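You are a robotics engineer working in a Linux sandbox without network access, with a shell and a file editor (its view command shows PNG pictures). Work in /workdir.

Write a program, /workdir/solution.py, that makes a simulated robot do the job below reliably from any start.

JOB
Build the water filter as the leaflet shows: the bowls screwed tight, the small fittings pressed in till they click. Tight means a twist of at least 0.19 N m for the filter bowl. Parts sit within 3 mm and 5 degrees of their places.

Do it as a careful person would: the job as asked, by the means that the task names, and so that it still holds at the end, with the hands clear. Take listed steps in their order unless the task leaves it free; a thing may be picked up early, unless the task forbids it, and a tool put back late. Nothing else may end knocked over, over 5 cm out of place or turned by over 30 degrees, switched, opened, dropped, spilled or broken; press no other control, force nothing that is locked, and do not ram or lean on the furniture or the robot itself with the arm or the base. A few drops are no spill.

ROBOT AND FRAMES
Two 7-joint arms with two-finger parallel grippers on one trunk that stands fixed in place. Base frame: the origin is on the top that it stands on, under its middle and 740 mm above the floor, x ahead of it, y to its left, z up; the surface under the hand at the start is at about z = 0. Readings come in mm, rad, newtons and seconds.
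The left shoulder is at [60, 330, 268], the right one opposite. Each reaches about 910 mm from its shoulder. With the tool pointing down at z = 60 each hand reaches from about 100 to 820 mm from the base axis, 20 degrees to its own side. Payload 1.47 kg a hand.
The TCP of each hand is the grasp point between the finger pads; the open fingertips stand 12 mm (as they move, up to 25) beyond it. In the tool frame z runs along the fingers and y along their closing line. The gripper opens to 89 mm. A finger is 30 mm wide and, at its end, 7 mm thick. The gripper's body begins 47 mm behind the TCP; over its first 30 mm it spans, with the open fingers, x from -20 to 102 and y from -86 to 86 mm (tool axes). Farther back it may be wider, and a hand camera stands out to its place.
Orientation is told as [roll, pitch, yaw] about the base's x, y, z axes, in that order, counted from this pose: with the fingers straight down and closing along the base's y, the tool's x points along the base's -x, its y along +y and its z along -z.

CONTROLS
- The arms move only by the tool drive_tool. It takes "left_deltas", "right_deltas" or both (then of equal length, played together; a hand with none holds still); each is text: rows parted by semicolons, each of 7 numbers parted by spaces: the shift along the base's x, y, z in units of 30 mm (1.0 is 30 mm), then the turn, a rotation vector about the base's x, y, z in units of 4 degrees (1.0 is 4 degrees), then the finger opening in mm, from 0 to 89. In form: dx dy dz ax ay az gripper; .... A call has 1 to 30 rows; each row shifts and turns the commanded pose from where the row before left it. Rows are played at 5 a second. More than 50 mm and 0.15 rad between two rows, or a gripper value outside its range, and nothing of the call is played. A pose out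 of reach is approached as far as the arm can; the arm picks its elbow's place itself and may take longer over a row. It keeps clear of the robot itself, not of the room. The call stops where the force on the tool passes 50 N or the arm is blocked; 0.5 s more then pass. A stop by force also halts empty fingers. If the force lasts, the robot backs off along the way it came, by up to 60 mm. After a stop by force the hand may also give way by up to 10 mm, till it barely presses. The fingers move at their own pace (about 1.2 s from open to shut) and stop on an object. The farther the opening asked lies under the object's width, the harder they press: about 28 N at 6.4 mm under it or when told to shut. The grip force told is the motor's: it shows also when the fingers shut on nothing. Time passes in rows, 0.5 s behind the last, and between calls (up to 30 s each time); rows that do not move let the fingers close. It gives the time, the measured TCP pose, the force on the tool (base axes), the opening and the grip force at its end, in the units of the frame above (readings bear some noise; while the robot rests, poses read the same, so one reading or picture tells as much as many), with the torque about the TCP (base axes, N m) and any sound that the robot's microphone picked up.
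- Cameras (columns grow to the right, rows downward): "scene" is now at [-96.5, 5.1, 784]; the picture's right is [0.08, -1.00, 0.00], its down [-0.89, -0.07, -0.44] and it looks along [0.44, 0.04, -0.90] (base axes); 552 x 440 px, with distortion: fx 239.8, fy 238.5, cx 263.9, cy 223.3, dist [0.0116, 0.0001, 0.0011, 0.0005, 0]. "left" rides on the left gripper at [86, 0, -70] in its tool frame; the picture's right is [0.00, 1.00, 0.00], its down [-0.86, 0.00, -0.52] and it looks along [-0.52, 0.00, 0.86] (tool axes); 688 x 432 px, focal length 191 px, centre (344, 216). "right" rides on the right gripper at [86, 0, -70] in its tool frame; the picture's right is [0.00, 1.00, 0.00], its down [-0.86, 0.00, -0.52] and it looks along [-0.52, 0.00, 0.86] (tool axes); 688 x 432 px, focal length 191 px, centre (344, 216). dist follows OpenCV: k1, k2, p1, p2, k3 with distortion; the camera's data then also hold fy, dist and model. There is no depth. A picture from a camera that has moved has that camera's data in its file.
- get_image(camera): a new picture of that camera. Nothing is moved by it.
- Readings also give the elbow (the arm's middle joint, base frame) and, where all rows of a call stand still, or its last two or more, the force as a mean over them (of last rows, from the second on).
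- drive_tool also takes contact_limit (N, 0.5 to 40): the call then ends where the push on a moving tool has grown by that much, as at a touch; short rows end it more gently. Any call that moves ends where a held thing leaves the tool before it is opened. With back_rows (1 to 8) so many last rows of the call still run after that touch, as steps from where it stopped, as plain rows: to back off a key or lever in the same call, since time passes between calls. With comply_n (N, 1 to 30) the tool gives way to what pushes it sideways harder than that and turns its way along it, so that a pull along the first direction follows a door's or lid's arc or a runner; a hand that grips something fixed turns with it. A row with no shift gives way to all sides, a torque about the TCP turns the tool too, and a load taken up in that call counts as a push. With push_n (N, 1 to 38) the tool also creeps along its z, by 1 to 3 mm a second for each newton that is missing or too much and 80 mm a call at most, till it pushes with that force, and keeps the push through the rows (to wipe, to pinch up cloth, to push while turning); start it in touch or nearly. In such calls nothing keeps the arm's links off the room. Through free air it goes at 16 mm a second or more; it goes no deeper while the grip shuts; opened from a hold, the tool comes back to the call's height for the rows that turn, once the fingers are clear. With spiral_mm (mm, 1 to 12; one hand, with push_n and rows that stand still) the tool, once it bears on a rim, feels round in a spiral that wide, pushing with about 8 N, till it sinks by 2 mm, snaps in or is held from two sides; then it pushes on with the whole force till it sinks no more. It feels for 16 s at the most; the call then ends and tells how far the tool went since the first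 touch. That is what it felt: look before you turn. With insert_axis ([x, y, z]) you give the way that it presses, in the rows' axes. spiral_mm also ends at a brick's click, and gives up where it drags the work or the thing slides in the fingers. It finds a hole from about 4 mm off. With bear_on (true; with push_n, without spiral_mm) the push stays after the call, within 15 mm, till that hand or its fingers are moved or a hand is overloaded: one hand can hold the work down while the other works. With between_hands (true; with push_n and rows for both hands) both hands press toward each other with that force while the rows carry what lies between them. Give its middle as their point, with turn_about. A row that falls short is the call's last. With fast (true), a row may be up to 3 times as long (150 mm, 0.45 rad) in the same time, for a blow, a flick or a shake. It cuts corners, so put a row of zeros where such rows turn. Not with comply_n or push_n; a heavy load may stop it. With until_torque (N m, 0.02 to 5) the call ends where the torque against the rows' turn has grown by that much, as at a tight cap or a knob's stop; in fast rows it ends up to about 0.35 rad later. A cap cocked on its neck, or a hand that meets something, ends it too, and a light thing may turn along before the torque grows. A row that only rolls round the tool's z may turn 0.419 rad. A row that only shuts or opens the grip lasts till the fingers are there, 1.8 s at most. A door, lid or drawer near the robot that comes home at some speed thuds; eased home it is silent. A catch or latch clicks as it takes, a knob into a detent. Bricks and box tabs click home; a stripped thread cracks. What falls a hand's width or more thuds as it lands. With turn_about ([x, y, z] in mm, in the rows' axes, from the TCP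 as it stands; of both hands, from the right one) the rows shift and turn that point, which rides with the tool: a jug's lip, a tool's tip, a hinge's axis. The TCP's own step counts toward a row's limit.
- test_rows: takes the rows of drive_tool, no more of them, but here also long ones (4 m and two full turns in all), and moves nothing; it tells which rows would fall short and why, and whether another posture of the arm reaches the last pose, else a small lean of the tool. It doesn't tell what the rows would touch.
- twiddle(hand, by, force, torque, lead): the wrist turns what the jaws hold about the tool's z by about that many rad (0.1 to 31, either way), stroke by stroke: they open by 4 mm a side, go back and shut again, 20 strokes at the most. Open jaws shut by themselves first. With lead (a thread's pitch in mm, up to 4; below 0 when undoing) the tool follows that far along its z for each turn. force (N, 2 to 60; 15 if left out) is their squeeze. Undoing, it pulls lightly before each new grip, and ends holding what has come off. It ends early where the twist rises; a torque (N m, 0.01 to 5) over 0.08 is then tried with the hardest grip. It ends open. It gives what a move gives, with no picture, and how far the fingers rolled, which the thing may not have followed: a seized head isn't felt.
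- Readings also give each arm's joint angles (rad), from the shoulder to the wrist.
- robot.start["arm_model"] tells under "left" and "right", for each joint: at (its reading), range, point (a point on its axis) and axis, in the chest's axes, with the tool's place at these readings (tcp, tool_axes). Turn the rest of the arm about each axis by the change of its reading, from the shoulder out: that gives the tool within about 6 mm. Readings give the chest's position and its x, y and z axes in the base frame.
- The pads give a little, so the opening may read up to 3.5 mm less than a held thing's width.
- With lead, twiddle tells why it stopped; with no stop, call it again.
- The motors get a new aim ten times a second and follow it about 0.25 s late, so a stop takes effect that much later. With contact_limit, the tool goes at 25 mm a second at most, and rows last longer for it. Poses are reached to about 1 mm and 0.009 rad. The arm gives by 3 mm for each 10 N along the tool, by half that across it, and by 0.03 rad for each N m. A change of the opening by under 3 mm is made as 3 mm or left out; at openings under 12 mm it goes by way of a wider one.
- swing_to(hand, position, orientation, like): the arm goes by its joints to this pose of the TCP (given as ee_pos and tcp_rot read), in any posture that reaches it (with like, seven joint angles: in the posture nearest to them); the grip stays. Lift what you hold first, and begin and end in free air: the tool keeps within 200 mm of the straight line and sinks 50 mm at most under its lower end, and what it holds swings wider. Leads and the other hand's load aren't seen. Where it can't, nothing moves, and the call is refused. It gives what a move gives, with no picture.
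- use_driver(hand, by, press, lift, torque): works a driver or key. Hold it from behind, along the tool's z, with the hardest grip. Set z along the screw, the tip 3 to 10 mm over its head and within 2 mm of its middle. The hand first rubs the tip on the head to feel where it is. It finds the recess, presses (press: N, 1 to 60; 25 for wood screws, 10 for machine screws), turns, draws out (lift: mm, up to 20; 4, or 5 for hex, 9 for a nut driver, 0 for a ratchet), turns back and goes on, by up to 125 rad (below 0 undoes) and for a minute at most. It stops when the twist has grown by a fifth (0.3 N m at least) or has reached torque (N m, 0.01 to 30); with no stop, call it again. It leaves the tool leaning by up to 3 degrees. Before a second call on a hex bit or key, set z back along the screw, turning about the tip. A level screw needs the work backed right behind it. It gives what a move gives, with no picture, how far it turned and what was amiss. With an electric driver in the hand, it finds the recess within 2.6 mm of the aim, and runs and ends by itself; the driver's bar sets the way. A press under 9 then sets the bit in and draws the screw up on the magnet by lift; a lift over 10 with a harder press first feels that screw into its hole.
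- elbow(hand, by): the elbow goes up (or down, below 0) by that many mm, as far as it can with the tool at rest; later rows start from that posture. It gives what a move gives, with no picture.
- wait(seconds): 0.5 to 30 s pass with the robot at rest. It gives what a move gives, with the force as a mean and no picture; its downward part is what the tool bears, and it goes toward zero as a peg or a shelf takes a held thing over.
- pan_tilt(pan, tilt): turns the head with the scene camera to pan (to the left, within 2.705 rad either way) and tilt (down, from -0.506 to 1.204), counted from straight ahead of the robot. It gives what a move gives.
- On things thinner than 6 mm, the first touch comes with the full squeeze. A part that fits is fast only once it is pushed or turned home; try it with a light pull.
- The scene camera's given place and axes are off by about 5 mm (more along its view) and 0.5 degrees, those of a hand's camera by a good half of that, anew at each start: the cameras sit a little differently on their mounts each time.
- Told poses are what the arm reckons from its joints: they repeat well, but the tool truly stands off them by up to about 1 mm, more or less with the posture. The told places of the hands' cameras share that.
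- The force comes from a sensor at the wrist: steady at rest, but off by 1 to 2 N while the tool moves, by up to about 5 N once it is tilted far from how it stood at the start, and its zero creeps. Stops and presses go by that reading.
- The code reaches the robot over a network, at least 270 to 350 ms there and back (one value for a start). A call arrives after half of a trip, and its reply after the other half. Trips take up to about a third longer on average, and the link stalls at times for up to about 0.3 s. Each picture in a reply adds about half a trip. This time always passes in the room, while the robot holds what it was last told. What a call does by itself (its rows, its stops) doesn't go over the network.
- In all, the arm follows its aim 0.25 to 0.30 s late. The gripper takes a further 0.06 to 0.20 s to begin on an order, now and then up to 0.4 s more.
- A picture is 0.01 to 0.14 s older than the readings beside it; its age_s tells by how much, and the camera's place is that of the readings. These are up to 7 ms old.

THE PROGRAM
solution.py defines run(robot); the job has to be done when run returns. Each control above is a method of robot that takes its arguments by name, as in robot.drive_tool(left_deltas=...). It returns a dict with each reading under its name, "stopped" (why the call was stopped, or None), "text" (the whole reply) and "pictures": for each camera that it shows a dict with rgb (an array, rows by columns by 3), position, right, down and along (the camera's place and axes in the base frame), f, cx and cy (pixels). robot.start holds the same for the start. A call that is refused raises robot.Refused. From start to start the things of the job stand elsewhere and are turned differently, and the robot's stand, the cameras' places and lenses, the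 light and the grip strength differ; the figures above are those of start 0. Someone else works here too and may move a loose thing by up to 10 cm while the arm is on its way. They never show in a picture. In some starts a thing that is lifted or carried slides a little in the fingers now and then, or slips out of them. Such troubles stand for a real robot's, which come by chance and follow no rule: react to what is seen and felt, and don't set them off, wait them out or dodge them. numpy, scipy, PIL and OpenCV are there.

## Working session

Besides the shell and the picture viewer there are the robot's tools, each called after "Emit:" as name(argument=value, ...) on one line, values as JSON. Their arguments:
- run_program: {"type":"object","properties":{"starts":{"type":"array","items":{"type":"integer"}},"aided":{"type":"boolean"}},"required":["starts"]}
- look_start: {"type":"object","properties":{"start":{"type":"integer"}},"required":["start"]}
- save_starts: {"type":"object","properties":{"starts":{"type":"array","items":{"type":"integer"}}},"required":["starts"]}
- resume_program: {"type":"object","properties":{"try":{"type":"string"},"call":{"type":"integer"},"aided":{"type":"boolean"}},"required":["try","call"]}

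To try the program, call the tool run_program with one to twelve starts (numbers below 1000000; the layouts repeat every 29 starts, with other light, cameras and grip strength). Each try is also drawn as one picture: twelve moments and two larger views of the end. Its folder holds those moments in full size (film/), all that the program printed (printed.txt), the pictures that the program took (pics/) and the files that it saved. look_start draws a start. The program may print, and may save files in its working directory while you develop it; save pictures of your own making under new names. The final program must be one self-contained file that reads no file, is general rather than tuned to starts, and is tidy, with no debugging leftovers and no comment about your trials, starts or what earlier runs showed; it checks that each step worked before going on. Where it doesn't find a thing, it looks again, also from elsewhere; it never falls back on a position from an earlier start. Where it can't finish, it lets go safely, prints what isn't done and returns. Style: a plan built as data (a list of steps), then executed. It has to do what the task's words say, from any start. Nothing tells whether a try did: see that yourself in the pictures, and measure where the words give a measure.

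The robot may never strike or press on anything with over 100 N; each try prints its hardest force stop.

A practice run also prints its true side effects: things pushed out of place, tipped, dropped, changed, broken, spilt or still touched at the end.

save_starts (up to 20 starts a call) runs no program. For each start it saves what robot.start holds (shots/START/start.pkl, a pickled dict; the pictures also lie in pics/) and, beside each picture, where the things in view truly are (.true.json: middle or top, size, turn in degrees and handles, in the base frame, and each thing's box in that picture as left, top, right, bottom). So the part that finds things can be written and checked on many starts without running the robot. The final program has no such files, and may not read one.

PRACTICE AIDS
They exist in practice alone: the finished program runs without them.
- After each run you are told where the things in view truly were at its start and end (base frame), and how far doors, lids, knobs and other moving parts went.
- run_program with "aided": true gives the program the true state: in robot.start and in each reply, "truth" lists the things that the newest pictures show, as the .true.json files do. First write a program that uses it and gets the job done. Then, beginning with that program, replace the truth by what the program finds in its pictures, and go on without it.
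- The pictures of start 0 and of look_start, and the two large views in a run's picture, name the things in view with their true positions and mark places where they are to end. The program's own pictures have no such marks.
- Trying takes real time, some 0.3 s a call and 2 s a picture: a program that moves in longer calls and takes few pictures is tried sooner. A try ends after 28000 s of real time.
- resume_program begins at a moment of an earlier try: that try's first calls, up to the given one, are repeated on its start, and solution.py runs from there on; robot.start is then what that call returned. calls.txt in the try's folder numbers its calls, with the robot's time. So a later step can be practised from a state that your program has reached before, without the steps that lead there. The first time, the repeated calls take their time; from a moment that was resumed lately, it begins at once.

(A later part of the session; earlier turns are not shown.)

```bash
cd /workdir; cat src/a_geom.py
```

```text
"""Assembles the water filter of the leaflet with two arms and their hand cameras.

Lengths are in mm and angles in rad. A pose is a 4x4 matrix in the robot's base frame. A part's own frame has its
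origin at its foot and z along the axis on which it is mounted.
"""
import re
from collections import Counter, namedtuple
from contextlib import suppress
from dataclasses import dataclass, field
from functools import cache
from itertools import islice, pairwise, product

import cv2
import numpy as np
from scipy.sparse.csgraph import dijkstra
from scipy.spatial.transform import Rotation

cv2.setNumThreads(1)

HANDS = ("left", "right")
X, Y, Z = np.eye(3)
DEG = np.pi / 180
GREY, BEIGE, STEEL, WHITE, BLACK, BLUE, RED, GREEN, ORANGE, CHROME, GLASS = range(11)
UNKNOWN = -1


class Trouble(Exception):
    """An action did not work out; the step looks again and starts over."""


class Refusal(Trouble):
    """The robot would not carry out an order, and nothing has moved."""


class Impasse(Trouble):
    """A part cannot be found or reached, so that there is nothing to try but to look again."""


# ---------------------------------------------------------------------------------------------------- geometry

def unit(v):
    v = np.asarray(v, float)
    return v / np.maximum(np.linalg.norm(v, axis=-1, keepdims=True), 1e-12)


def cross(a, b):
    return a[..., [1, 2, 0]] * b[..., [2, 0, 1]] - a[..., [2, 0, 1]] * b[..., [1, 2, 0]]


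def rot(vector):
    return Rotation.from_rotvec(vector).as_matrix()


def rotvec(matrix):
    return Rotation.from_matrix(matrix).as_rotvec()


def pose(place=(0, 0, 0), turn=np.eye(3)):
    place, turn = np.asarray(place, float), np.asarray(turn, float)
    out = np.zeros(np.broadcast_shapes(place.shape[:-1], turn.shape[:-2]) + (4, 4))
    out[..., :3, :3], out[..., :3, 3], out[..., 3, 3] = turn, place, 1
    return out


def inverse(frame):
    back = np.swapaxes(frame[..., :3, :3], -1, -2)
    return pose(-(back @ frame[..., :3, 3:])[..., 0], back)


def apply(frame, points):
    """Points (n, 3) of a frame, or of each of many frames, in the parent's axes."""
    return np.asarray(points, float) @ np.swapaxes(frame[..., :3, :3], -1, -2) + frame[..., None, :3, 3]


def shifted(frame, by):
    out = frame.copy()
    out[..., :3, 3] += by
    return out


def turned(frame, vector, about):
    """The frame turned by a rotation vector about a point."""
    turn = rot(vector)
    return pose(about + turn @ (frame[:3, 3] - about), turn @ frame[:3, :3])


def angle_between(a, b):
    return float(np.arccos(np.clip(unit(a) @ unit(b), -1, 1)))


def axes_along(z, x=X):
    """A rotation whose third column is z and whose first is as near to x as can be."""
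    z = unit(z)
    if abs(z @ unit(x)) > 0.999:
        x = Y if abs(z[1]) < 0.9 else X
    y = unit(cross(z, np.asarray(x, float)))
    return np.column_stack([cross(y, z), y, z])


def line_of_poses(start, end, step=25.0, turn_step=0.11):
    """Evenly spaced poses after start up to end."""
    turn, way = rotvec(end[:3, :3] @ start[:3, :3].T), end[:3, 3] - start[:3, 3]
    count = max(1, int(np.ceil(max(np.linalg.norm(way) / step, np.linalg.norm(turn) / turn_step))))
    share = np.arange(1, count + 1)[:, None] / count
    return pose(start[:3, 3] + share * way, rot(share * turn) @ start[:3, :3])


def through(poses, **steps):
    """The poses along straight legs from the first to the last."""
    return np.concatenate([line_of_poses(a, b, **steps) for a, b in pairwise(poses)])


def least_turn(a, b):
    """The rotation vector that takes one direction to another by the shortest way."""
    return unit(cross(a, b)) * angle_between(a, b)


class Solids:
    """A set of cylinders and boxes, each with a frame at its middle, half sizes, a bore radius and a colour."""

    def __init__(self, frames=(), halves=(), round_=(), bores=(), colours=()):
        self.frames = np.reshape(frames, (-1, 4, 4)).astype(float)
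        self.halves = np.reshape(halves, (-1, 3)).astype(float)
        self.round = np.asarray(round_, bool)
        self.bores = np.asarray(bores, float)
        self.colours = np.asarray(colours, int)

    def _fields(self):
        return self.frames, self.halves, self.round, self.bores, self.colours

    def __len__(self):
        return len(self.frames)

    def __add__(self, other):
        return Solids(*(np.concatenate(pair) for pair in zip(self._fields(), other._fields())))

    def __getitem__(self, which):
        return Solids(*(values[which] for values in self._fields()))

    def at(self, frame):
        return Solids(frame @ self.frames, *self._fields()[1:])

    def grown(self, by):
        return Solids(self.frames, np.maximum(self.halves + by, 0.1), *self._fields()[2:])

    def painted(self, colour):
        """The solids in another colour, glass left as it is."""
        return Solids(*self._fields()[:4], np.where(self.colours == GLASS, GLASS, colour))

    def _depths(self, relative, points, which=slice(None)):
        """Signed distances (k, n) of points from solids, bores left aside, given the points' frame in each solid's."""
        rows = relative[:, :3].transpose(1, 0, 2).reshape(-1, 4).astype(np.float32)
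        local = rows[:, :3] @ np.transpose(points).astype(np.float32) + rows[:, 3:]
        x, y, z = np.abs(local).reshape(3, len(relative), len(points))
        half, is_round = self.halves[which].T[..., None].astype(np.float32), self.round[which]
        x[is_round], y[is_round] = np.sqrt(x[is_round] ** 2 + y[is_round] ** 2), -1e4
        x, y, z = x - half[0], y - half[1], z - half[2]
        inside = np.minimum(np.maximum(np.maximum(x, y), z), 0)
        return np.sqrt(np.maximum(x, 0) ** 2 + np.maximum(y, 0) ** 2 + np.maximum(z, 0) ** 2) + inside

    def distance(self, points, enough=60.0):
        """How far each point (..., 3) lies from the nearest solid, capped at enough."""
        flat, back = np.reshape(points, (-1, 3)), inverse(self.frames)
        out = np.full(len(flat), enough)
        for first in range(0, len(flat), 1000):
            some = flat[first:first + 1000]
            middle = some.mean(0)
            near = self._depths(back, [middle])[:, 0] < np.linalg.norm(some - middle, axis=1).max() + enough
            out[first:first + 1000] = self._depths(back[near], some, near).min(0, initial=enough)
        return out.reshape(np.shape(points)[:-1])

    def clearance(self, frames, clusters, enough):
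        """The least gap, capped at enough, between the solids and a body of clustered balls, at each of its poses."""
        out, back = np.full(len(frames), enough), inverse(self.frames)
        for middle, span, balls in clusters:
            free = np.flatnonzero(out > 0)
            solids, poses = np.nonzero(self._depths(back, apply(frames[free], [middle])[:, 0]) < span + out[free])
            for first in range(0, len(poses), 800):
                which, some = solids[first:first + 800], free[poses[first:first + 800]]
                depths = self._depths(back[which] @ frames[some], balls[:, :3], which)
                np.minimum.at(out, some, (depths - balls[:, 3]).min(1))
        return out

    def cast(self, origin, rays):
        """Where each ray first enters a solid, in lengths of the ray, and that solid's number (inf and -1 for none)."""
        heading, offsets = unit(rays.mean(0)), self.frames[:, :3, 3] - origin
        ranges, sizes = np.linalg.norm(offsets, axis=1) + 1e-9, np.linalg.norm(self.halves, axis=1)
        cone = np.arccos(min((unit(rays) @ heading).min(), 1)) + np.arcsin(np.minimum(sizes / ranges, 1))
        numbers = np.flatnonzero((ranges < sizes) | (np.arccos(np.clip(offsets @ heading / ranges, -1, 1)) < cone))
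        if not len(numbers):
            return np.full(len(rays), np.inf), np.full(len(rays), -1)
        near = self[numbers]
        o = apply(inverse(near.frames), [origin]).reshape(1, -1, 3)
        d = (rays @ near.frames[:, :3, :3].transpose(1, 0, 2).reshape(3, -1)).reshape(len(rays), -1, 3)
        d[np.abs(d) < 1e-9] = 1e-9
        middle, half = -o / d, near.halves / np.abs(d)
        enter, leave = (np.moveaxis(bound, 2, 0) for bound in (middle - half, middle + half))
        enter, leave = np.maximum(np.maximum(*enter[:2]), enter[2]), np.minimum(np.minimum(*leave[:2]), leave[2])
        a = d[..., 0] ** 2 + d[..., 1] ** 2
        b = (o[..., 0] * d[..., 0] + o[..., 1] * d[..., 1]) / a
        c = o[..., 0] ** 2 + o[..., 1] ** 2
        root = np.sqrt(np.maximum(b * b - (c - near.halves[:, 0] ** 2) / a, 0))
        enter = np.where(near.round, np.maximum(enter, -b - root), enter)
        leave = np.where(near.round, np.minimum(leave, -b + root), leave)
        root = np.sqrt(np.maximum(b * b - (c - near.bores ** 2) / a, 0))
        enter = np.where((near.bores > 0) & (np.abs(enter + b) < root), root - b, enter)
        enter = np.where((enter < leave) & (enter > 0), enter, np.inf)
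        depth = enter.min(1)
        return depth, np.where(np.isfinite(depth), numbers[enter.argmin(1)], -1)

    def outline(self, eye, spacing):
        """Points along the edges and the flanks as seen from the eye, and their directions."""
        points, ways = [], []
        for frame, half, is_round, bore in zip(self.frames, self.halves + 0.03, self.round, self.bores):
            own, lines = [], []
            if is_round:
                for radius in (half[0], bore - 0.03)[:1 + (bore > 0)]:
                    around = np.linspace(0, 2 * np.pi, max(8, int(2 * np.pi * radius / spacing)), endpoint=False)
                    ring = np.column_stack([np.cos(around), np.sin(around), 0 * around])
                    own += [(radius * ring + z * Z, ring[:, [1, 0, 2]] * (-1, 1, 0)) for z in (-half[2], half[2])]
                x, y, _ = (eye - frame[:3, 3]) @ frame[:3, :3]
                if np.hypot(x, y) > half[0]:
                    flanks = np.arctan2(y, x) + np.array([-1, 1]) * np.arccos(half[0] / np.hypot(x, y))
                    lines = [(half[0] * np.array([np.cos(a), np.sin(a), 0]), 2) for a in flanks]
            else:
                lines = [(half * np.roll((0, a, b), k), k) for k in range(3) for a in (-1, 1) for b in (-1, 1)]
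            for middle, k in lines:
                count = min(int(2 * half[k] / spacing + 0.5), 50)
                way = np.tile(np.eye(3)[k], (count, 1))
                own.append((middle + way * half[k] * ((2 * np.arange(count)[:, None] + 1) / max(count, 1) - 1), way))
            points.append(apply(frame, np.concatenate([pair[0] for pair in own])))
            ways.append(np.concatenate([pair[1] for pair in own]) @ frame[:3, :3].T)
        return np.concatenate(points), np.concatenate(ways)

    def beads(self):
        """Balls (n, 4) strung along the axes of the cylinders."""
        return np.array([(*(frame[:3, 3] + z * frame[:3, 2]), half[0]) for frame, half in zip(self.frames, self.halves)
                         for z in np.linspace(-half[2], half[2], int(1.6 * half[2] / half[0]) + 2)])

    def skin(self, spacing):
        """Points about spacing apart over the surfaces."""
        points = []
        for frame, half, is_round in zip(self.frames, self.halves, self.round):
            ticks = [np.linspace(-h, h, int(np.ceil(2 * h / spacing)) + 1) for h in half]
            if is_round:
                around = np.linspace(0, 2 * np.pi, max(8, int(2 * np.pi * half[0] / spacing)), endpoint=False)
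                own = [(half[0] * np.cos(a), half[0] * np.sin(a), z) for a in around for z in ticks[2]]
                own += [(0, 0, -half[2]), (0, 0, half[2])]
            else:
                grid = np.stack(np.meshgrid(*ticks), -1).reshape(-1, 3)
                own = grid[(np.abs(grid) > half - 1e-6).any(1)]
            points.append(apply(frame, own))
        return np.concatenate(points)


def clustered(points, radii=0.0, size=55.0):
    """Balls sorted into neighbourhoods (middle, radius, balls), those farthest along z first."""
    balls = np.column_stack([points, np.broadcast_to(radii, len(points))]).astype(np.float32)
    cells = np.unique((points[:, ::-1] + (0, 0, size / 2)) // size, axis=0, return_inverse=True)[1].ravel()
    groups = [balls[cells == cell] for cell in range(cells.max(), -1, -1)]
    middles = [(group.max(0) + group.min(0))[:3] / 2 for group in groups]
    return [(middle, (np.linalg.norm(group[:, :3] - middle, axis=1) + group[:, 3]).max(), group)
            for middle, group in zip(middles, groups)]


def rod(start, end, radius, colour=UNKNOWN, bore=0.0):
    start, end = np.asarray(start, float), np.asarray(end, float)
    half = (radius, radius, np.linalg.norm(end - start) / 2)
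    return Solids(pose((start + end) / 2, axes_along(end - start)), half, [True], [bore], [colour])


def post(low, high, radius, colour=UNKNOWN, bore=0.0, at=(0, 0)):
    return rod((*at, low), (*at, high), radius, colour, bore)


def block(xs, ys, zs, colour=UNKNOWN):
    spans = np.array([xs, ys, zs], float)
    return Solids(pose(spans.mean(1)), np.abs(spans[:, 1] - spans[:, 0]) / 2, [False], [0], [colour])


def slab(half_x, half_y, zs, corner, colour):
    """A block with rounded corners."""
    x, y = half_x - corner, half_y - corner
    return joined([block((-half_x, half_x), (-y, y), zs, colour), block((-x, x), (-half_y, half_y), zs, colour)]
                  + [post(*zs, corner, colour, at=(a * x, b * y)) for a in (-1, 1) for b in (-1, 1)])


def joined(pieces):
    return sum(pieces, Solids())


def note(*a, **k): pass  # DEV
```

```bash
cd /workdir; cat src/b_robot.py src/c_parts.py
```

```text
# ---------------------------------------------------------------------------------------------------- the robot's build

TOOL_DOWN = np.diag([-1.0, 1.0, -1.0])
OPEN = 89.0
CAMERA_MOUNT = pose((86, 0, -70), np.column_stack([Y, (-0.85592, 0, -0.51712), (-0.51712, 0, 0.85592)]))
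MAST = post(0, 45, 52) + block((-75, 65), (-30, 30), (45, 160)) + rod((0, 0, 150), (-110, 0, 800), 38)

# Balls (link, x, y, z, radius) that cover the right arm standing straight up; the left one is its mirror image.
ARM_BALLS = np.array([
    (0, 0, 0, 265, 56), (1, 0, 70, 268, 58), (1, 0, 80, 320, 55), (1, 0, 65, 375, 55), (1, 0, 20, 410, 55),
    (1, 0, 0, 460, 52), (2, 10, 0, 510, 54), (2, 52, 15, 561, 54), (3, 52, -65, 561, 52), (3, 20, -70, 610, 52),
    (3, -15, -55, 655, 52), (3, -25, -10, 690, 50), (3, -25, 0, 735, 46), (4, -25, 0, 780, 46), (4, -25, -25, 820, 48),
    (4, -25, -52, 860, 46), (4, -25, -55, 903, 46), (5, -25, 0, 903, 48), (5, -63, 0, 903, 48), (5, -101, 0, 895, 46),
    (5, -65, 0, 935, 44), (5, -101, 0, 940, 45), (5, -101, 0, 980, 43)], float)
UPPER_ARM, FOREARM, WRIST = ARM_BALLS[:, 0] <= 2, ARM_BALLS[:, 0] >= 4, ARM_BALLS[:, 0] >= 5
SEEDS = np.array([(side * a, -0.5, -side * b, 2.1, -side * c, 1.3, 0) for side in (-1, 1) for a, b, c in
                  ((0.1, 0.1, 0), (0.6, 0.5, 0.3), (1.3, 0.9, 0.7), (0.3, 0.9, -0.8), (0, 0, 1.6))])
# The hand out to the side and the shoulder's bulge turned away from the work.
PARKED = np.array([-2.7, -0.1, 1.0, 1.95, 0.1, 1.55, 0])
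# Balls (x, y, z, radius) that cover a gripper at any opening, in the tool frame.
HAND_BALLS = np.array(
    [(0, 0, 0, 30), (0, 0, -130, 50), (92, 0, -75, 27), (55, 0, -106, 18), (-38, 0, -102, 37)]
    + [(x, side * y, z, radius) for side in (-1, 1) for x, y, z, radius in
       ((12, 51, 11, 16), (-12, 51, 11, 16), (0, 52, -15, 24), (0, 66, -48, 28), (0, 36, -90, 44))], float)
# The robot keeps its grippers out of these cylinders (low, high, radius) round the foot of each arm.
GUARDS = ((0, 15, 63), (15, 250, 72), (22, 110, 79), (35, 95, 84))


def hand_clearance(tools, obstacles):
    """How far the gripper, at any opening, keeps from the obstacles at each of its poses."""
    return (obstacles.distance(apply(tools, HAND_BALLS[:, :3]), 110.0) - HAND_BALLS[:, 3]).min(-1)


def tool_turn(roll=0.0, pitch=0.0, yaw=0.0):
    return Rotation.from_euler("xyz", [roll, pitch, yaw]).as_matrix() @ TOOL_DOWN


def fingertip(gap):
    """How far the fingertips stand beyond the TCP at this opening."""
    return np.sqrt(55.0 ** 2 - (gap / 2 - 9) ** 2) - 29.9


def pads(gap):
    """The ends of the fingers in the tool frame."""
    tip, half = fingertip(gap), gap / 2
    return joined(block((-15, 15), (side * half, side * (half + 7.5)), (tip - 38, tip), BLACK)
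                  + block((-11, 11), (side * (half + 7), side * (half + 13)), (tip - 40, tip - 9), BLACK)
                  for side in (-1, 1))


def finger_links(gap):
    tip, half = fingertip(gap), gap / 2
    crank = np.arcsin((half - 9) / 55) + 0.41
    pieces = []
    for side in (-1, 1):
        root, bend = (0, side * (half + 11), tip - 44), (0, side * (half + 22), tip - 56)
        knee = (0, side * (35 + 50 * np.sin(crank)), -91 + 50 * np.cos(crank))
        pieces += [rod(np.add(root, 17 * X), np.subtract(root, 17 * X), 8, BLACK),
                   rod(root, (0, side * 20, -76), 9, BLACK), rod(root, bend, 8, BLACK), rod(bend, knee, 8, BLACK),
                   rod(knee, (0, side * 35, -91), 8, BLACK)]
    return joined(pieces)


def fingers(gap):
    return pads(gap) + finger_links(gap)


# The open fingertips as the hand's camera sees them; they tell where the camera truly sits.
OPEN_TIPS = joined(block((-13.27, 13.27), (side * 44.21, side * 46.21), (-25, 10.83), BLACK)
                   + block((-14.44, 14.44), (side * 46.21, side * 52.65), (-26, 12.25), BLACK)
                   + block((-14.44, 14.44), (side * 50.21, side * 53.56), (-26, 0), BLACK) for side in (-1, 1))
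PALM = joined([block((-20, 20), (-50, 50), (-80, -47)), block((-29, 29), (-51, 51), (-115, -70)), post(-160, -105, 43),
               block((-57, -28), (-19, 19), (-135, -79)), rod((82, 0, -88), (34, 0, -120), 8),
               block((-14, 14), (-16, 16), (-26, 0)).at(pose((85, 0, -69), CAMERA_MOUNT[:3, :3] @ rot(Z * np.pi / 2)))])


@cache
def hand_body(shut, wide):
    """Clustered balls over the gripper as its fingers move between two openings, with an allowance round the palm."""
    tips, palm, beads = pads(shut).skin(10.0), PALM.skin(17.0), finger_links(wide).beads()
    tips = np.vstack([pads(wide).skin(10.0), tips[tips[:, 2] > fingertip(shut) - 1]])
    palm = palm[PALM.distance(palm) > -0.5]
    return (clustered(np.vstack([tips, beads[:, :3]]), np.r_[np.zeros(len(tips)), beads[:, 3] + 2], 70.0)
            + clustered(palm, 7.0, 110.0))


class Arm:
    """Kinematics of one arm, for many postures (n, 7) at once."""

    def __init__(self, model, chest):
        self.zero = np.array(model["at"])
        self.low, self.high = np.array(model["range"]).T
        self.points = apply(chest, model["point"])
        self.axes = unit(np.array(model["axis"]) @ chest[:3, :3].T)
        self.tool = chest @ pose(model["tcp"], np.array(model["tool_axes"]).T)
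        self.foot = self.points[0] * (1, 1, 0)
        self.column = post(0, 250, 54, at=self.foot[:2]) + post(0, 45, 66, at=self.foot[:2])
        self.guard = joined(post(*size, at=self.foot[:2]) for size in GUARDS)
        self.skews = np.array([cross(axis, np.eye(3)).T for axis in self.axes])
        self.ball_links = ARM_BALLS[:, 0].astype(int)
        back = inverse(self.links(np.zeros((1, 7)))[0])[self.ball_links]
        upright = ARM_BALLS[:, 1:4] * (1, np.sign(self.axes[0, 2]), 1) + self.foot
        self.ball_places = apply(back, upright[:, None])[:, 0]

    def links(self, joints):
        """How each link is displaced (n, 7, 4, 4) from the model's posture."""
        by = (joints - self.zero)[..., None, None]
        turns = np.eye(3) + np.sin(by) * self.skews + (1 - np.cos(by)) * (self.skews @ self.skews)
        frames = pose(self.points - (turns @ self.points[..., None])[..., 0], turns)
        for k in range(1, 7):
            frames[:, k] = frames[:, k - 1] @ frames[:, k]
        return frames

    def tools(self, joints):
        return self.links(joints)[:, 6] @ self.tool

    def balls(self, joints):
        frames = self.links(joints)[:, self.ball_links]
        return (frames[..., :3, :3] @ self.ball_places[..., None])[..., 0] + frames[..., :3, 3]

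    def solids(self, joints):
        """The arm and its gripper in one posture, roughly."""
        middles = np.vstack([self.balls(joints[None])[0], apply(self.tools(joints[None])[0], HAND_BALLS[:, :3])])
        radii = np.r_[ARM_BALLS[:, 4], HAND_BALLS[:, 3]]
        return Solids(pose(middles), radii[:, None] * (1, 1, 0.85), radii > 0, 0 * radii, 0 * radii + UNKNOWN)

    def clearance(self, joints, obstacles, with_hand=False):
        """For each posture, how far the arm, and the gripper if asked, keep from the obstacles and from each other."""
        balls, tools = self.balls(joints), self.tools(joints)
        gaps = (obstacles.distance(np.swapaxes(balls[:, ~UPPER_ARM], 0, 1), 110.0).T - ARM_BALLS[~UPPER_ARM, 4]).min(1)
        if with_hand:
            gaps = np.minimum(gaps, hand_clearance(tools, obstacles))
        outer = np.concatenate([balls[:, WRIST], apply(tools, HAND_BALLS[:, :3])], 1)
        radii = np.r_[ARM_BALLS[WRIST, 4], HAND_BALLS[:, 3]][:, None] + ARM_BALLS[UPPER_ARM, 4]
        apart = np.linalg.norm(outer[:, :, None] - balls[:, None, UPPER_ARM], axis=3) - radii
        return np.minimum(gaps, apart.min((1, 2)) - 3)

    def _correction(self, joints, targets):
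        """The least change of the joints that takes the tool to the targets, and how far off it is in mm."""
        frames = self.links(joints)
        tool = frames[:, 6] @ self.tool
        axes = (frames[..., :3, :3] @ self.axes[..., None])[..., 0]
        points = (frames[..., :3, :3] @ self.points[..., None])[..., 0] + frames[..., :3, 3]
        rates = np.concatenate([cross(axes, tool[:, None, :3, 3] - points) / 300, axes], 2)
        left = targets[..., :3, :3] @ np.swapaxes(tool[:, :3, :3], 1, 2)
        sine = (left[:, [2, 0, 1], [1, 2, 0]] - left[:, [1, 2, 0], [2, 0, 1]]) / 2
        angle = np.arctan2(np.linalg.norm(sine, axis=1), (np.trace(left, axis1=1, axis2=2) - 1) / 2)
        error = np.concatenate([(targets[..., :3, 3] - tool[:, :3, 3]) / 300, unit(sine) * angle[:, None]], 1)
        gram = np.swapaxes(rates, 1, 2) @ rates + 1e-4 * np.eye(6)
        return (rates @ np.linalg.solve(gram, error[..., None]))[..., 0], 300 * np.linalg.norm(error, axis=1)

    def room(self, joints):
        """The least distance of any joint from its stops."""
        return np.minimum(joints - self.low, self.high - joints).min(-1)

    def postures(self, targets):
        """Postures, with the elbow swung to various sides, that reach the targets, and which target each reaches."""
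        which = np.repeat(np.arange(len(targets)), len(SEEDS))
        aims, joints = np.asarray(targets)[which], np.tile(SEEDS, (len(targets), 1))
        reach = aims[:, :3, 3] - 200 * aims[:, :3, 2] - self.foot
        joints[:, 0] += np.arctan2(reach[:, 1], reach[:, 0]) * self.axes[0, 2]
        errors = np.full(len(joints), np.inf)
        for _ in range(24):
            busy = errors > 0.5
            if not busy.any():
                break
            some = joints[busy]
            seen = np.einsum("ni,nij->nj", aims[busy, :3, 0], self.tools(some)[:, :3, :2])
            some[:, 6] += np.arctan2(seen[:, 1], seen[:, 0]) * np.sign(self.axes[6] @ self.tool[:3, 2])
            change, errors[busy] = self._correction(some, aims[busy])
            some += change * np.minimum(1, 0.4 / np.maximum(np.abs(change).max(1, keepdims=True), 1e-9))
            some[:, :6] = np.clip(some[:, :6], self.low[:6] + 0.15, self.high[:6] - 0.15)
            joints[busy] = some
        joints[:, 6] = (joints[:, 6] + np.pi) % (2 * np.pi) - np.pi
        found = (errors < 1) & (self.room(joints) > 0.08)
        return joints[found], which[found]

    def follow(self, joints, path):
        """The postures (n, m, 7) that the arm passes along m poses, and whether it can follow from each start."""
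        passed, fine = [], np.ones(len(joints), bool)
        for target in path:
            before = joints
            for _ in range(2):
                change, error = self._correction(joints, target)
                joints = joints + np.clip(change, -0.5, 0.5)
            room = self.room(joints)
            fine &= (error < 12) & (np.abs(joints - before).max(1) < 0.45)
            fine &= (room > 0.06) | (room >= self.room(before) - 1e-3)
            passed.append(joints)
            if not fine.any():
                break
        return np.stack(passed, 1), fine

    def awkwardness(self, wrists):
        """A quick guess at the strain from where the wrist is."""
        near = np.linalg.norm((wrists - self.foot)[..., :2], axis=-1)
        far = np.linalg.norm(wrists - self.foot - 268 * Z, axis=-1)
        return (np.interp(near, (140, 210, 250, 350), (2.0, 1.0, 0.5, 0.0), left=np.inf)
                + np.interp(far, (660, 715), (0.0, 0.6), right=np.inf))

    def strain(self, joints):
        """How awkward postures are: near their stops, or with the elbow swung far over."""
        cramped = np.maximum(0.5 - self.room(joints), 0) * 4
        swung = 0.25 * np.abs(joints[..., 2]) + 0.15 * np.abs(joints[..., 4])
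        return cramped + swung + np.maximum(-joints[..., 1] - 1.2, 0)


def arms_of(readings):
    chest = pose(readings["chest position"], np.array(readings["chest axes"]).T)
    return {hand: Arm(readings["arm_model"][hand], chest) for hand in HANDS}


# ---------------------------------------------------------------------------------------------------- the things

UPRIGHT, UPSIDE_DOWN = np.eye(3), rot(np.pi * X)
ON_SIDE, ON_OTHER_SIDE = rot(np.pi / 2 * X), rot(-np.pi / 2 * X)


def cartridge_shape(colour):
    return post(0, 72.2, 17.4, colour)


def spout_shape():
    course = [(0, 0, 38)] + [(26 * (np.cos(a) - 1), 0, 103 + 26 * np.sin(a)) for a in np.linspace(0, np.pi, 7)]
    return joined([rod(a, b, 4.7, CHROME) for a, b in pairwise(course)]
                  + [post(0.5, 14, 4.3, CHROME), post(14, 35, 9.7, CHROME), post(35, 38, 7.2, CHROME)])


CARTRIDGE_BORES = post(-0.15, 0, 8.2) + post(72.2, 72.35, 8.2)
BOWL_SHAPE = (post(80.3, 95, 27.9, BLUE) + post(95, 97.2, 25.8, BLUE) + post(0, 14, 28, BLUE, bore=25.8)
              + post(14, 80.3, 27, GLASS, bore=25.8))
STOPPER_SHAPE = post(13.9, 31, 9, RED) + post(31, 31.8, 7.9, RED) + post(1, 13.9, 4.35, RED)
ELBOW_SHAPE = (post(13.9, 37.4, 7.7, BLUE) + post(37.4, 39.6, 5.3, BLUE)
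               + rod((0, 0, 30.2), (-23.8, 0, 30.2), 7.7, BLUE) + rod((-23.8, 0, 30.2), (-27.6, 0, 30.2), 6.6, WHITE)
               + post(0.7, 13.9, 4.1, WHITE))
KNOB_SHAPE = post(0, 18.3, 12.7, GREEN)

SEATS = {WHITE: (0, 88), BLACK: (0, 3), ORANGE: (0, -82)}
RED_SOCKET, BLUE_SOCKET, SPOUT_SOCKET, KNOB_SHAFT = (-22, 142), (22, 142), (22, -140), (-24, -141)
BASE_FEATURES = joined(
    [post(32, 32.3, 14.7, RED, at=RED_SOCKET), post(32, 32.3, 14.7, BLUE, at=BLUE_SOCKET),
     post(32, 35, 10.5, at=KNOB_SHAFT), post(35, 50, 3, at=KNOB_SHAFT)]
    + [post(32, 48.4, 10.1, WHITE, at=place) for place in (RED_SOCKET, BLUE_SOCKET, SPOUT_SOCKET)]
    + [post(32, 44.1, 22.2, WHITE, at=place) + post(44.1, 44.5, 21.3, colour, at=place)
       + post(44, 60, 7.2, WHITE, at=place) for colour, place in SEATS.items()])
BASE_SHAPE = BASE_FEATURES + slab(47.9, 164.9, (0, 31.7), 17, STEEL)
BASE_BULK = BASE_FEATURES + block((-48, 48), (-165, 165), (0, 32))
BASE_MARKS = BASE_FEATURES[np.isin(BASE_FEATURES.colours, (RED, BLUE, BLACK, ORANGE))]

HOLDERS = ((-60, 286), (60, 275.5), (95, -85))
HOLDER_POSTS = joined(post(8, 24, 10, BEIGE, at=place) for place in HOLDERS)
BOARD_SHAPE = slab(129.8, 329.5, (0, 8), 16, BEIGE) + HOLDER_POSTS
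BOARD_BULK = block((-130, 130), (-330, 330), (-8, 8))
LEAFLET_SHAPE = block((0, 1), (-210, 210), (0, 297), WHITE).at(pose(4 * Z, rot(30 * DEG * Y)))
LEAFLET_BULK = LEAFLET_SHAPE + block((130, 195), (-210, 210), (0, 260))
WALL = block((400, 500), (-900, 900), (0, 900))
TABLE = block((-300, 900), (-900, 900), (-100, 0), GREY)


# Groups (colour, points, weight) of points that show a colour, or do not; the search goes by the anchor.
Pattern = namedtuple("Pattern", "groups anchor")
LEAFLET_PATTERN = Pattern([(WHITE, np.array([(x, y, 5) for x in (7, 13, 19) for y in range(-200, 201, 25)]), 1.0),
                           (WHITE, np.linspace((-7, -200, 3), (-7, 200, 3), 21), -1.0),
                           (WHITE, np.array([(8, -219, 5), (8, 219, 5)]), -0.15)], np.array([7, 0, 5]))


def pattern_of(shape):
    groups, colours = [], [colour for colour in dict.fromkeys(shape.colours) if colour not in (GLASS, UNKNOWN)]
    for colour in colours:
        own = shape[shape.colours == colour]
        spacing = np.sqrt((own.halves[:, 0] * own.halves[:, 1:].sum(1)).sum() / 5)
        outer = own.grown(8).skin(1.5 * spacing)
        groups += [(colour, own.grown(-2).skin(spacing), 1 / len(colours)),
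                   (colour, outer[own.distance(outer) > 6], -0.7 / len(colours))]
    return Pattern(groups, shape.frames[0, :3, 3])


def yawed(turn, count, span=2 * np.pi):
    """A turn swung about the vertical to evenly spaced headings."""
    return rot((np.arange(count) - count // 2)[:, None] * span / count * Z) @ turn


# Where the pads may press: a line through the part, the way the jaws close, the width there, how far the part
# reaches beside the line, how much of the line the pads must cover, how unwelcome the hold is, and the side from
# which the part would hide its own foot from the camera.
Hold = namedtuple("Hold", "start end closing width depth needed toll blind", defaults=[0.0, np.zeros(3)])


@dataclass(eq=False)
class Kind:
    """A sort of part: its shape, the ways in which it can rest on a flat top, and where it can be held.

    A fit that matches better than sure can be trusted; details are marks that show only from close by.
    """
    shape: Solids
    rests: np.ndarray
    holds: list
    holders: tuple = ()
    reversible: bool = False
    sure: float = 0.75
    details: Solids = Solids()

    def __post_init__(self):
        self.skin, self.pattern = self.shape.skin(3.0), pattern_of(self.shape)
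        self.centre = np.average(self.shape.frames[:, :3, 3], 0, self.shape.halves.prod(1))
        self.body, self.middle = clustered(self.shape.skin(9.0)), (self.skin.max(0) + self.skin.min(0)) / 2
        self.round = np.abs(self.shape.frames[:, :2, 3]).max() < 1
        self.two_ended = self.round and not self.reversible
        self.marks = self.skin[::len(self.skin) // 60]
        self.leans = SLANTED if self.round else np.concatenate([SLANTED @ roll for roll in yawed(UPRIGHT, 8)])

    def lowest(self, turn):
        """How far the lowest point lies above the origin when the part is turned so."""
        frames, halves = self.shape.frames, self.shape.halves
        upright = np.abs(frames[:, :3, 2] @ turn[2])
        level = np.sqrt(np.maximum(1 - upright ** 2, 0))
        return (frames[:, :3, 3] @ turn[2] - halves[:, 2] * upright - halves[:, 0] * level).min()

    def apart(self, a, b):
        """How far the part's points lie from each other in two poses, at the most."""
        points = self.skin * (0, 0, 1) if self.round else self.skin
        return np.linalg.norm(apply(a, points) - apply(b, points), axis=1).max()

    def resting(self, turn, spot):
        """The pose in which the part, turned so, rests with its middle over a spot."""
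        return pose(spot - (*(turn[:2] @ self.middle), self.lowest(turn)), turn)

    def end_for_end(self, frame):
        return frame @ turned(np.eye(4), np.pi * Y, self.middle)

    def alike(self, frame):
        """The poses in which the part fills the same space."""
        if not self.round:
            return frame[None]
        turn = axes_along(frame[:3, 2], cross(Z, frame[:3, 2]) if abs(frame[2, 2]) < 0.9 else X)
        ends = [np.eye(4)] + [self.end_for_end(np.eye(4))] * self.reversible
        return np.concatenate([pose(frame[:3, 3], turn) @ end @ pose(turn=yawed(UPRIGHT, 24)) for end in ends])


ROLLED, FLAT = yawed(ON_SIDE, 24), np.concatenate([yawed(ON_SIDE, 24), yawed(ON_OTHER_SIDE, 24)])
SLANTED = np.concatenate([yawed(rot(slant * DEG * X), 16) for slant in (25, 50, 75, 105, 130, 155)])
CARTRIDGES = {colour: Kind(cartridge_shape(colour), np.concatenate([[UPRIGHT], ROLLED[:12]]),
                           [Hold(2 * Z, 70 * Z, X, 35.0, 17.4, 19),
                            Hold((16, 0, 36), (-16, 0, 36), Z, 72.5, 17.4, 10, 1.0)],
                           reversible=True, details=CARTRIDGE_BORES) for colour in SEATS}
BOWL = Kind(BOWL_SHAPE, np.concatenate([[UPRIGHT, UPSIDE_DOWN], yawed(ON_SIDE, 36)]),
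            [Hold(2 * Z, 95 * Z, X, 56.0, 24, 22)])
STOPPER = Kind(STOPPER_SHAPE, np.concatenate([[UPSIDE_DOWN], ROLLED]),
               [Hold(14 * Z, 31.5 * Z, X, 18.5, 9.3, 9),
                Hold(1 * Z, 13 * Z, X, 9.0, 9.3, 7, 0.8),
                Hold((4, 0, 16.4), (-4, 0, 16.4), Z, 31.0, 9.3, 7, 0.8)], holders=HOLDERS)
ELBOW = Kind(ELBOW_SHAPE, FLAT,
             [Hold((-10, 0, 24), (-10, 0, 36.5), X, 35.5, 7.8, 8),
              Hold((-3, 0, 22), (-3, 0, 37), Y, 15.5, 12, 12),
              Hold((-4, 0, 20), (4, 0, 20), Z, 39.0, 7.8, 7, 0.4),
              Hold((0, 0, 14), (0, 0, 21), X, 15.5, 7.8, 4, 0.6),
              Hold((-23, 0, 30.2), (-10, 0, 30.2), Z, 15.5, 7.8, 8, 0.6)], holders=HOLDERS)
KNOB = Kind(KNOB_SHAPE, np.concatenate([[UPRIGHT, UPSIDE_DOWN], ROLLED[::2]]),
            [Hold(1 * Z, 18 * Z, X, 25.5, 12.8, 9),
             Hold((11, 0, 9.2), (-11, 0, 9.2), Z, 18.5, 12.8, 10, 1.0)])
SPOUT = Kind(spout_shape(), np.concatenate([yawed(ON_SIDE, 48), yawed(ON_OTHER_SIDE, 48)]),
             [Hold(40 * Z, 75 * Z, X, 9.5, 6.5, 7),
              Hold(65 * Z, 98 * Z, X, 9.5, 6.5, 7, 0.4),
              Hold((-5, 0, 93), (-5, 0, 121), Y, 9.5, 15, 22, 0.8, blind=-X)], holders=HOLDERS[2:], sure=0.5)
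```

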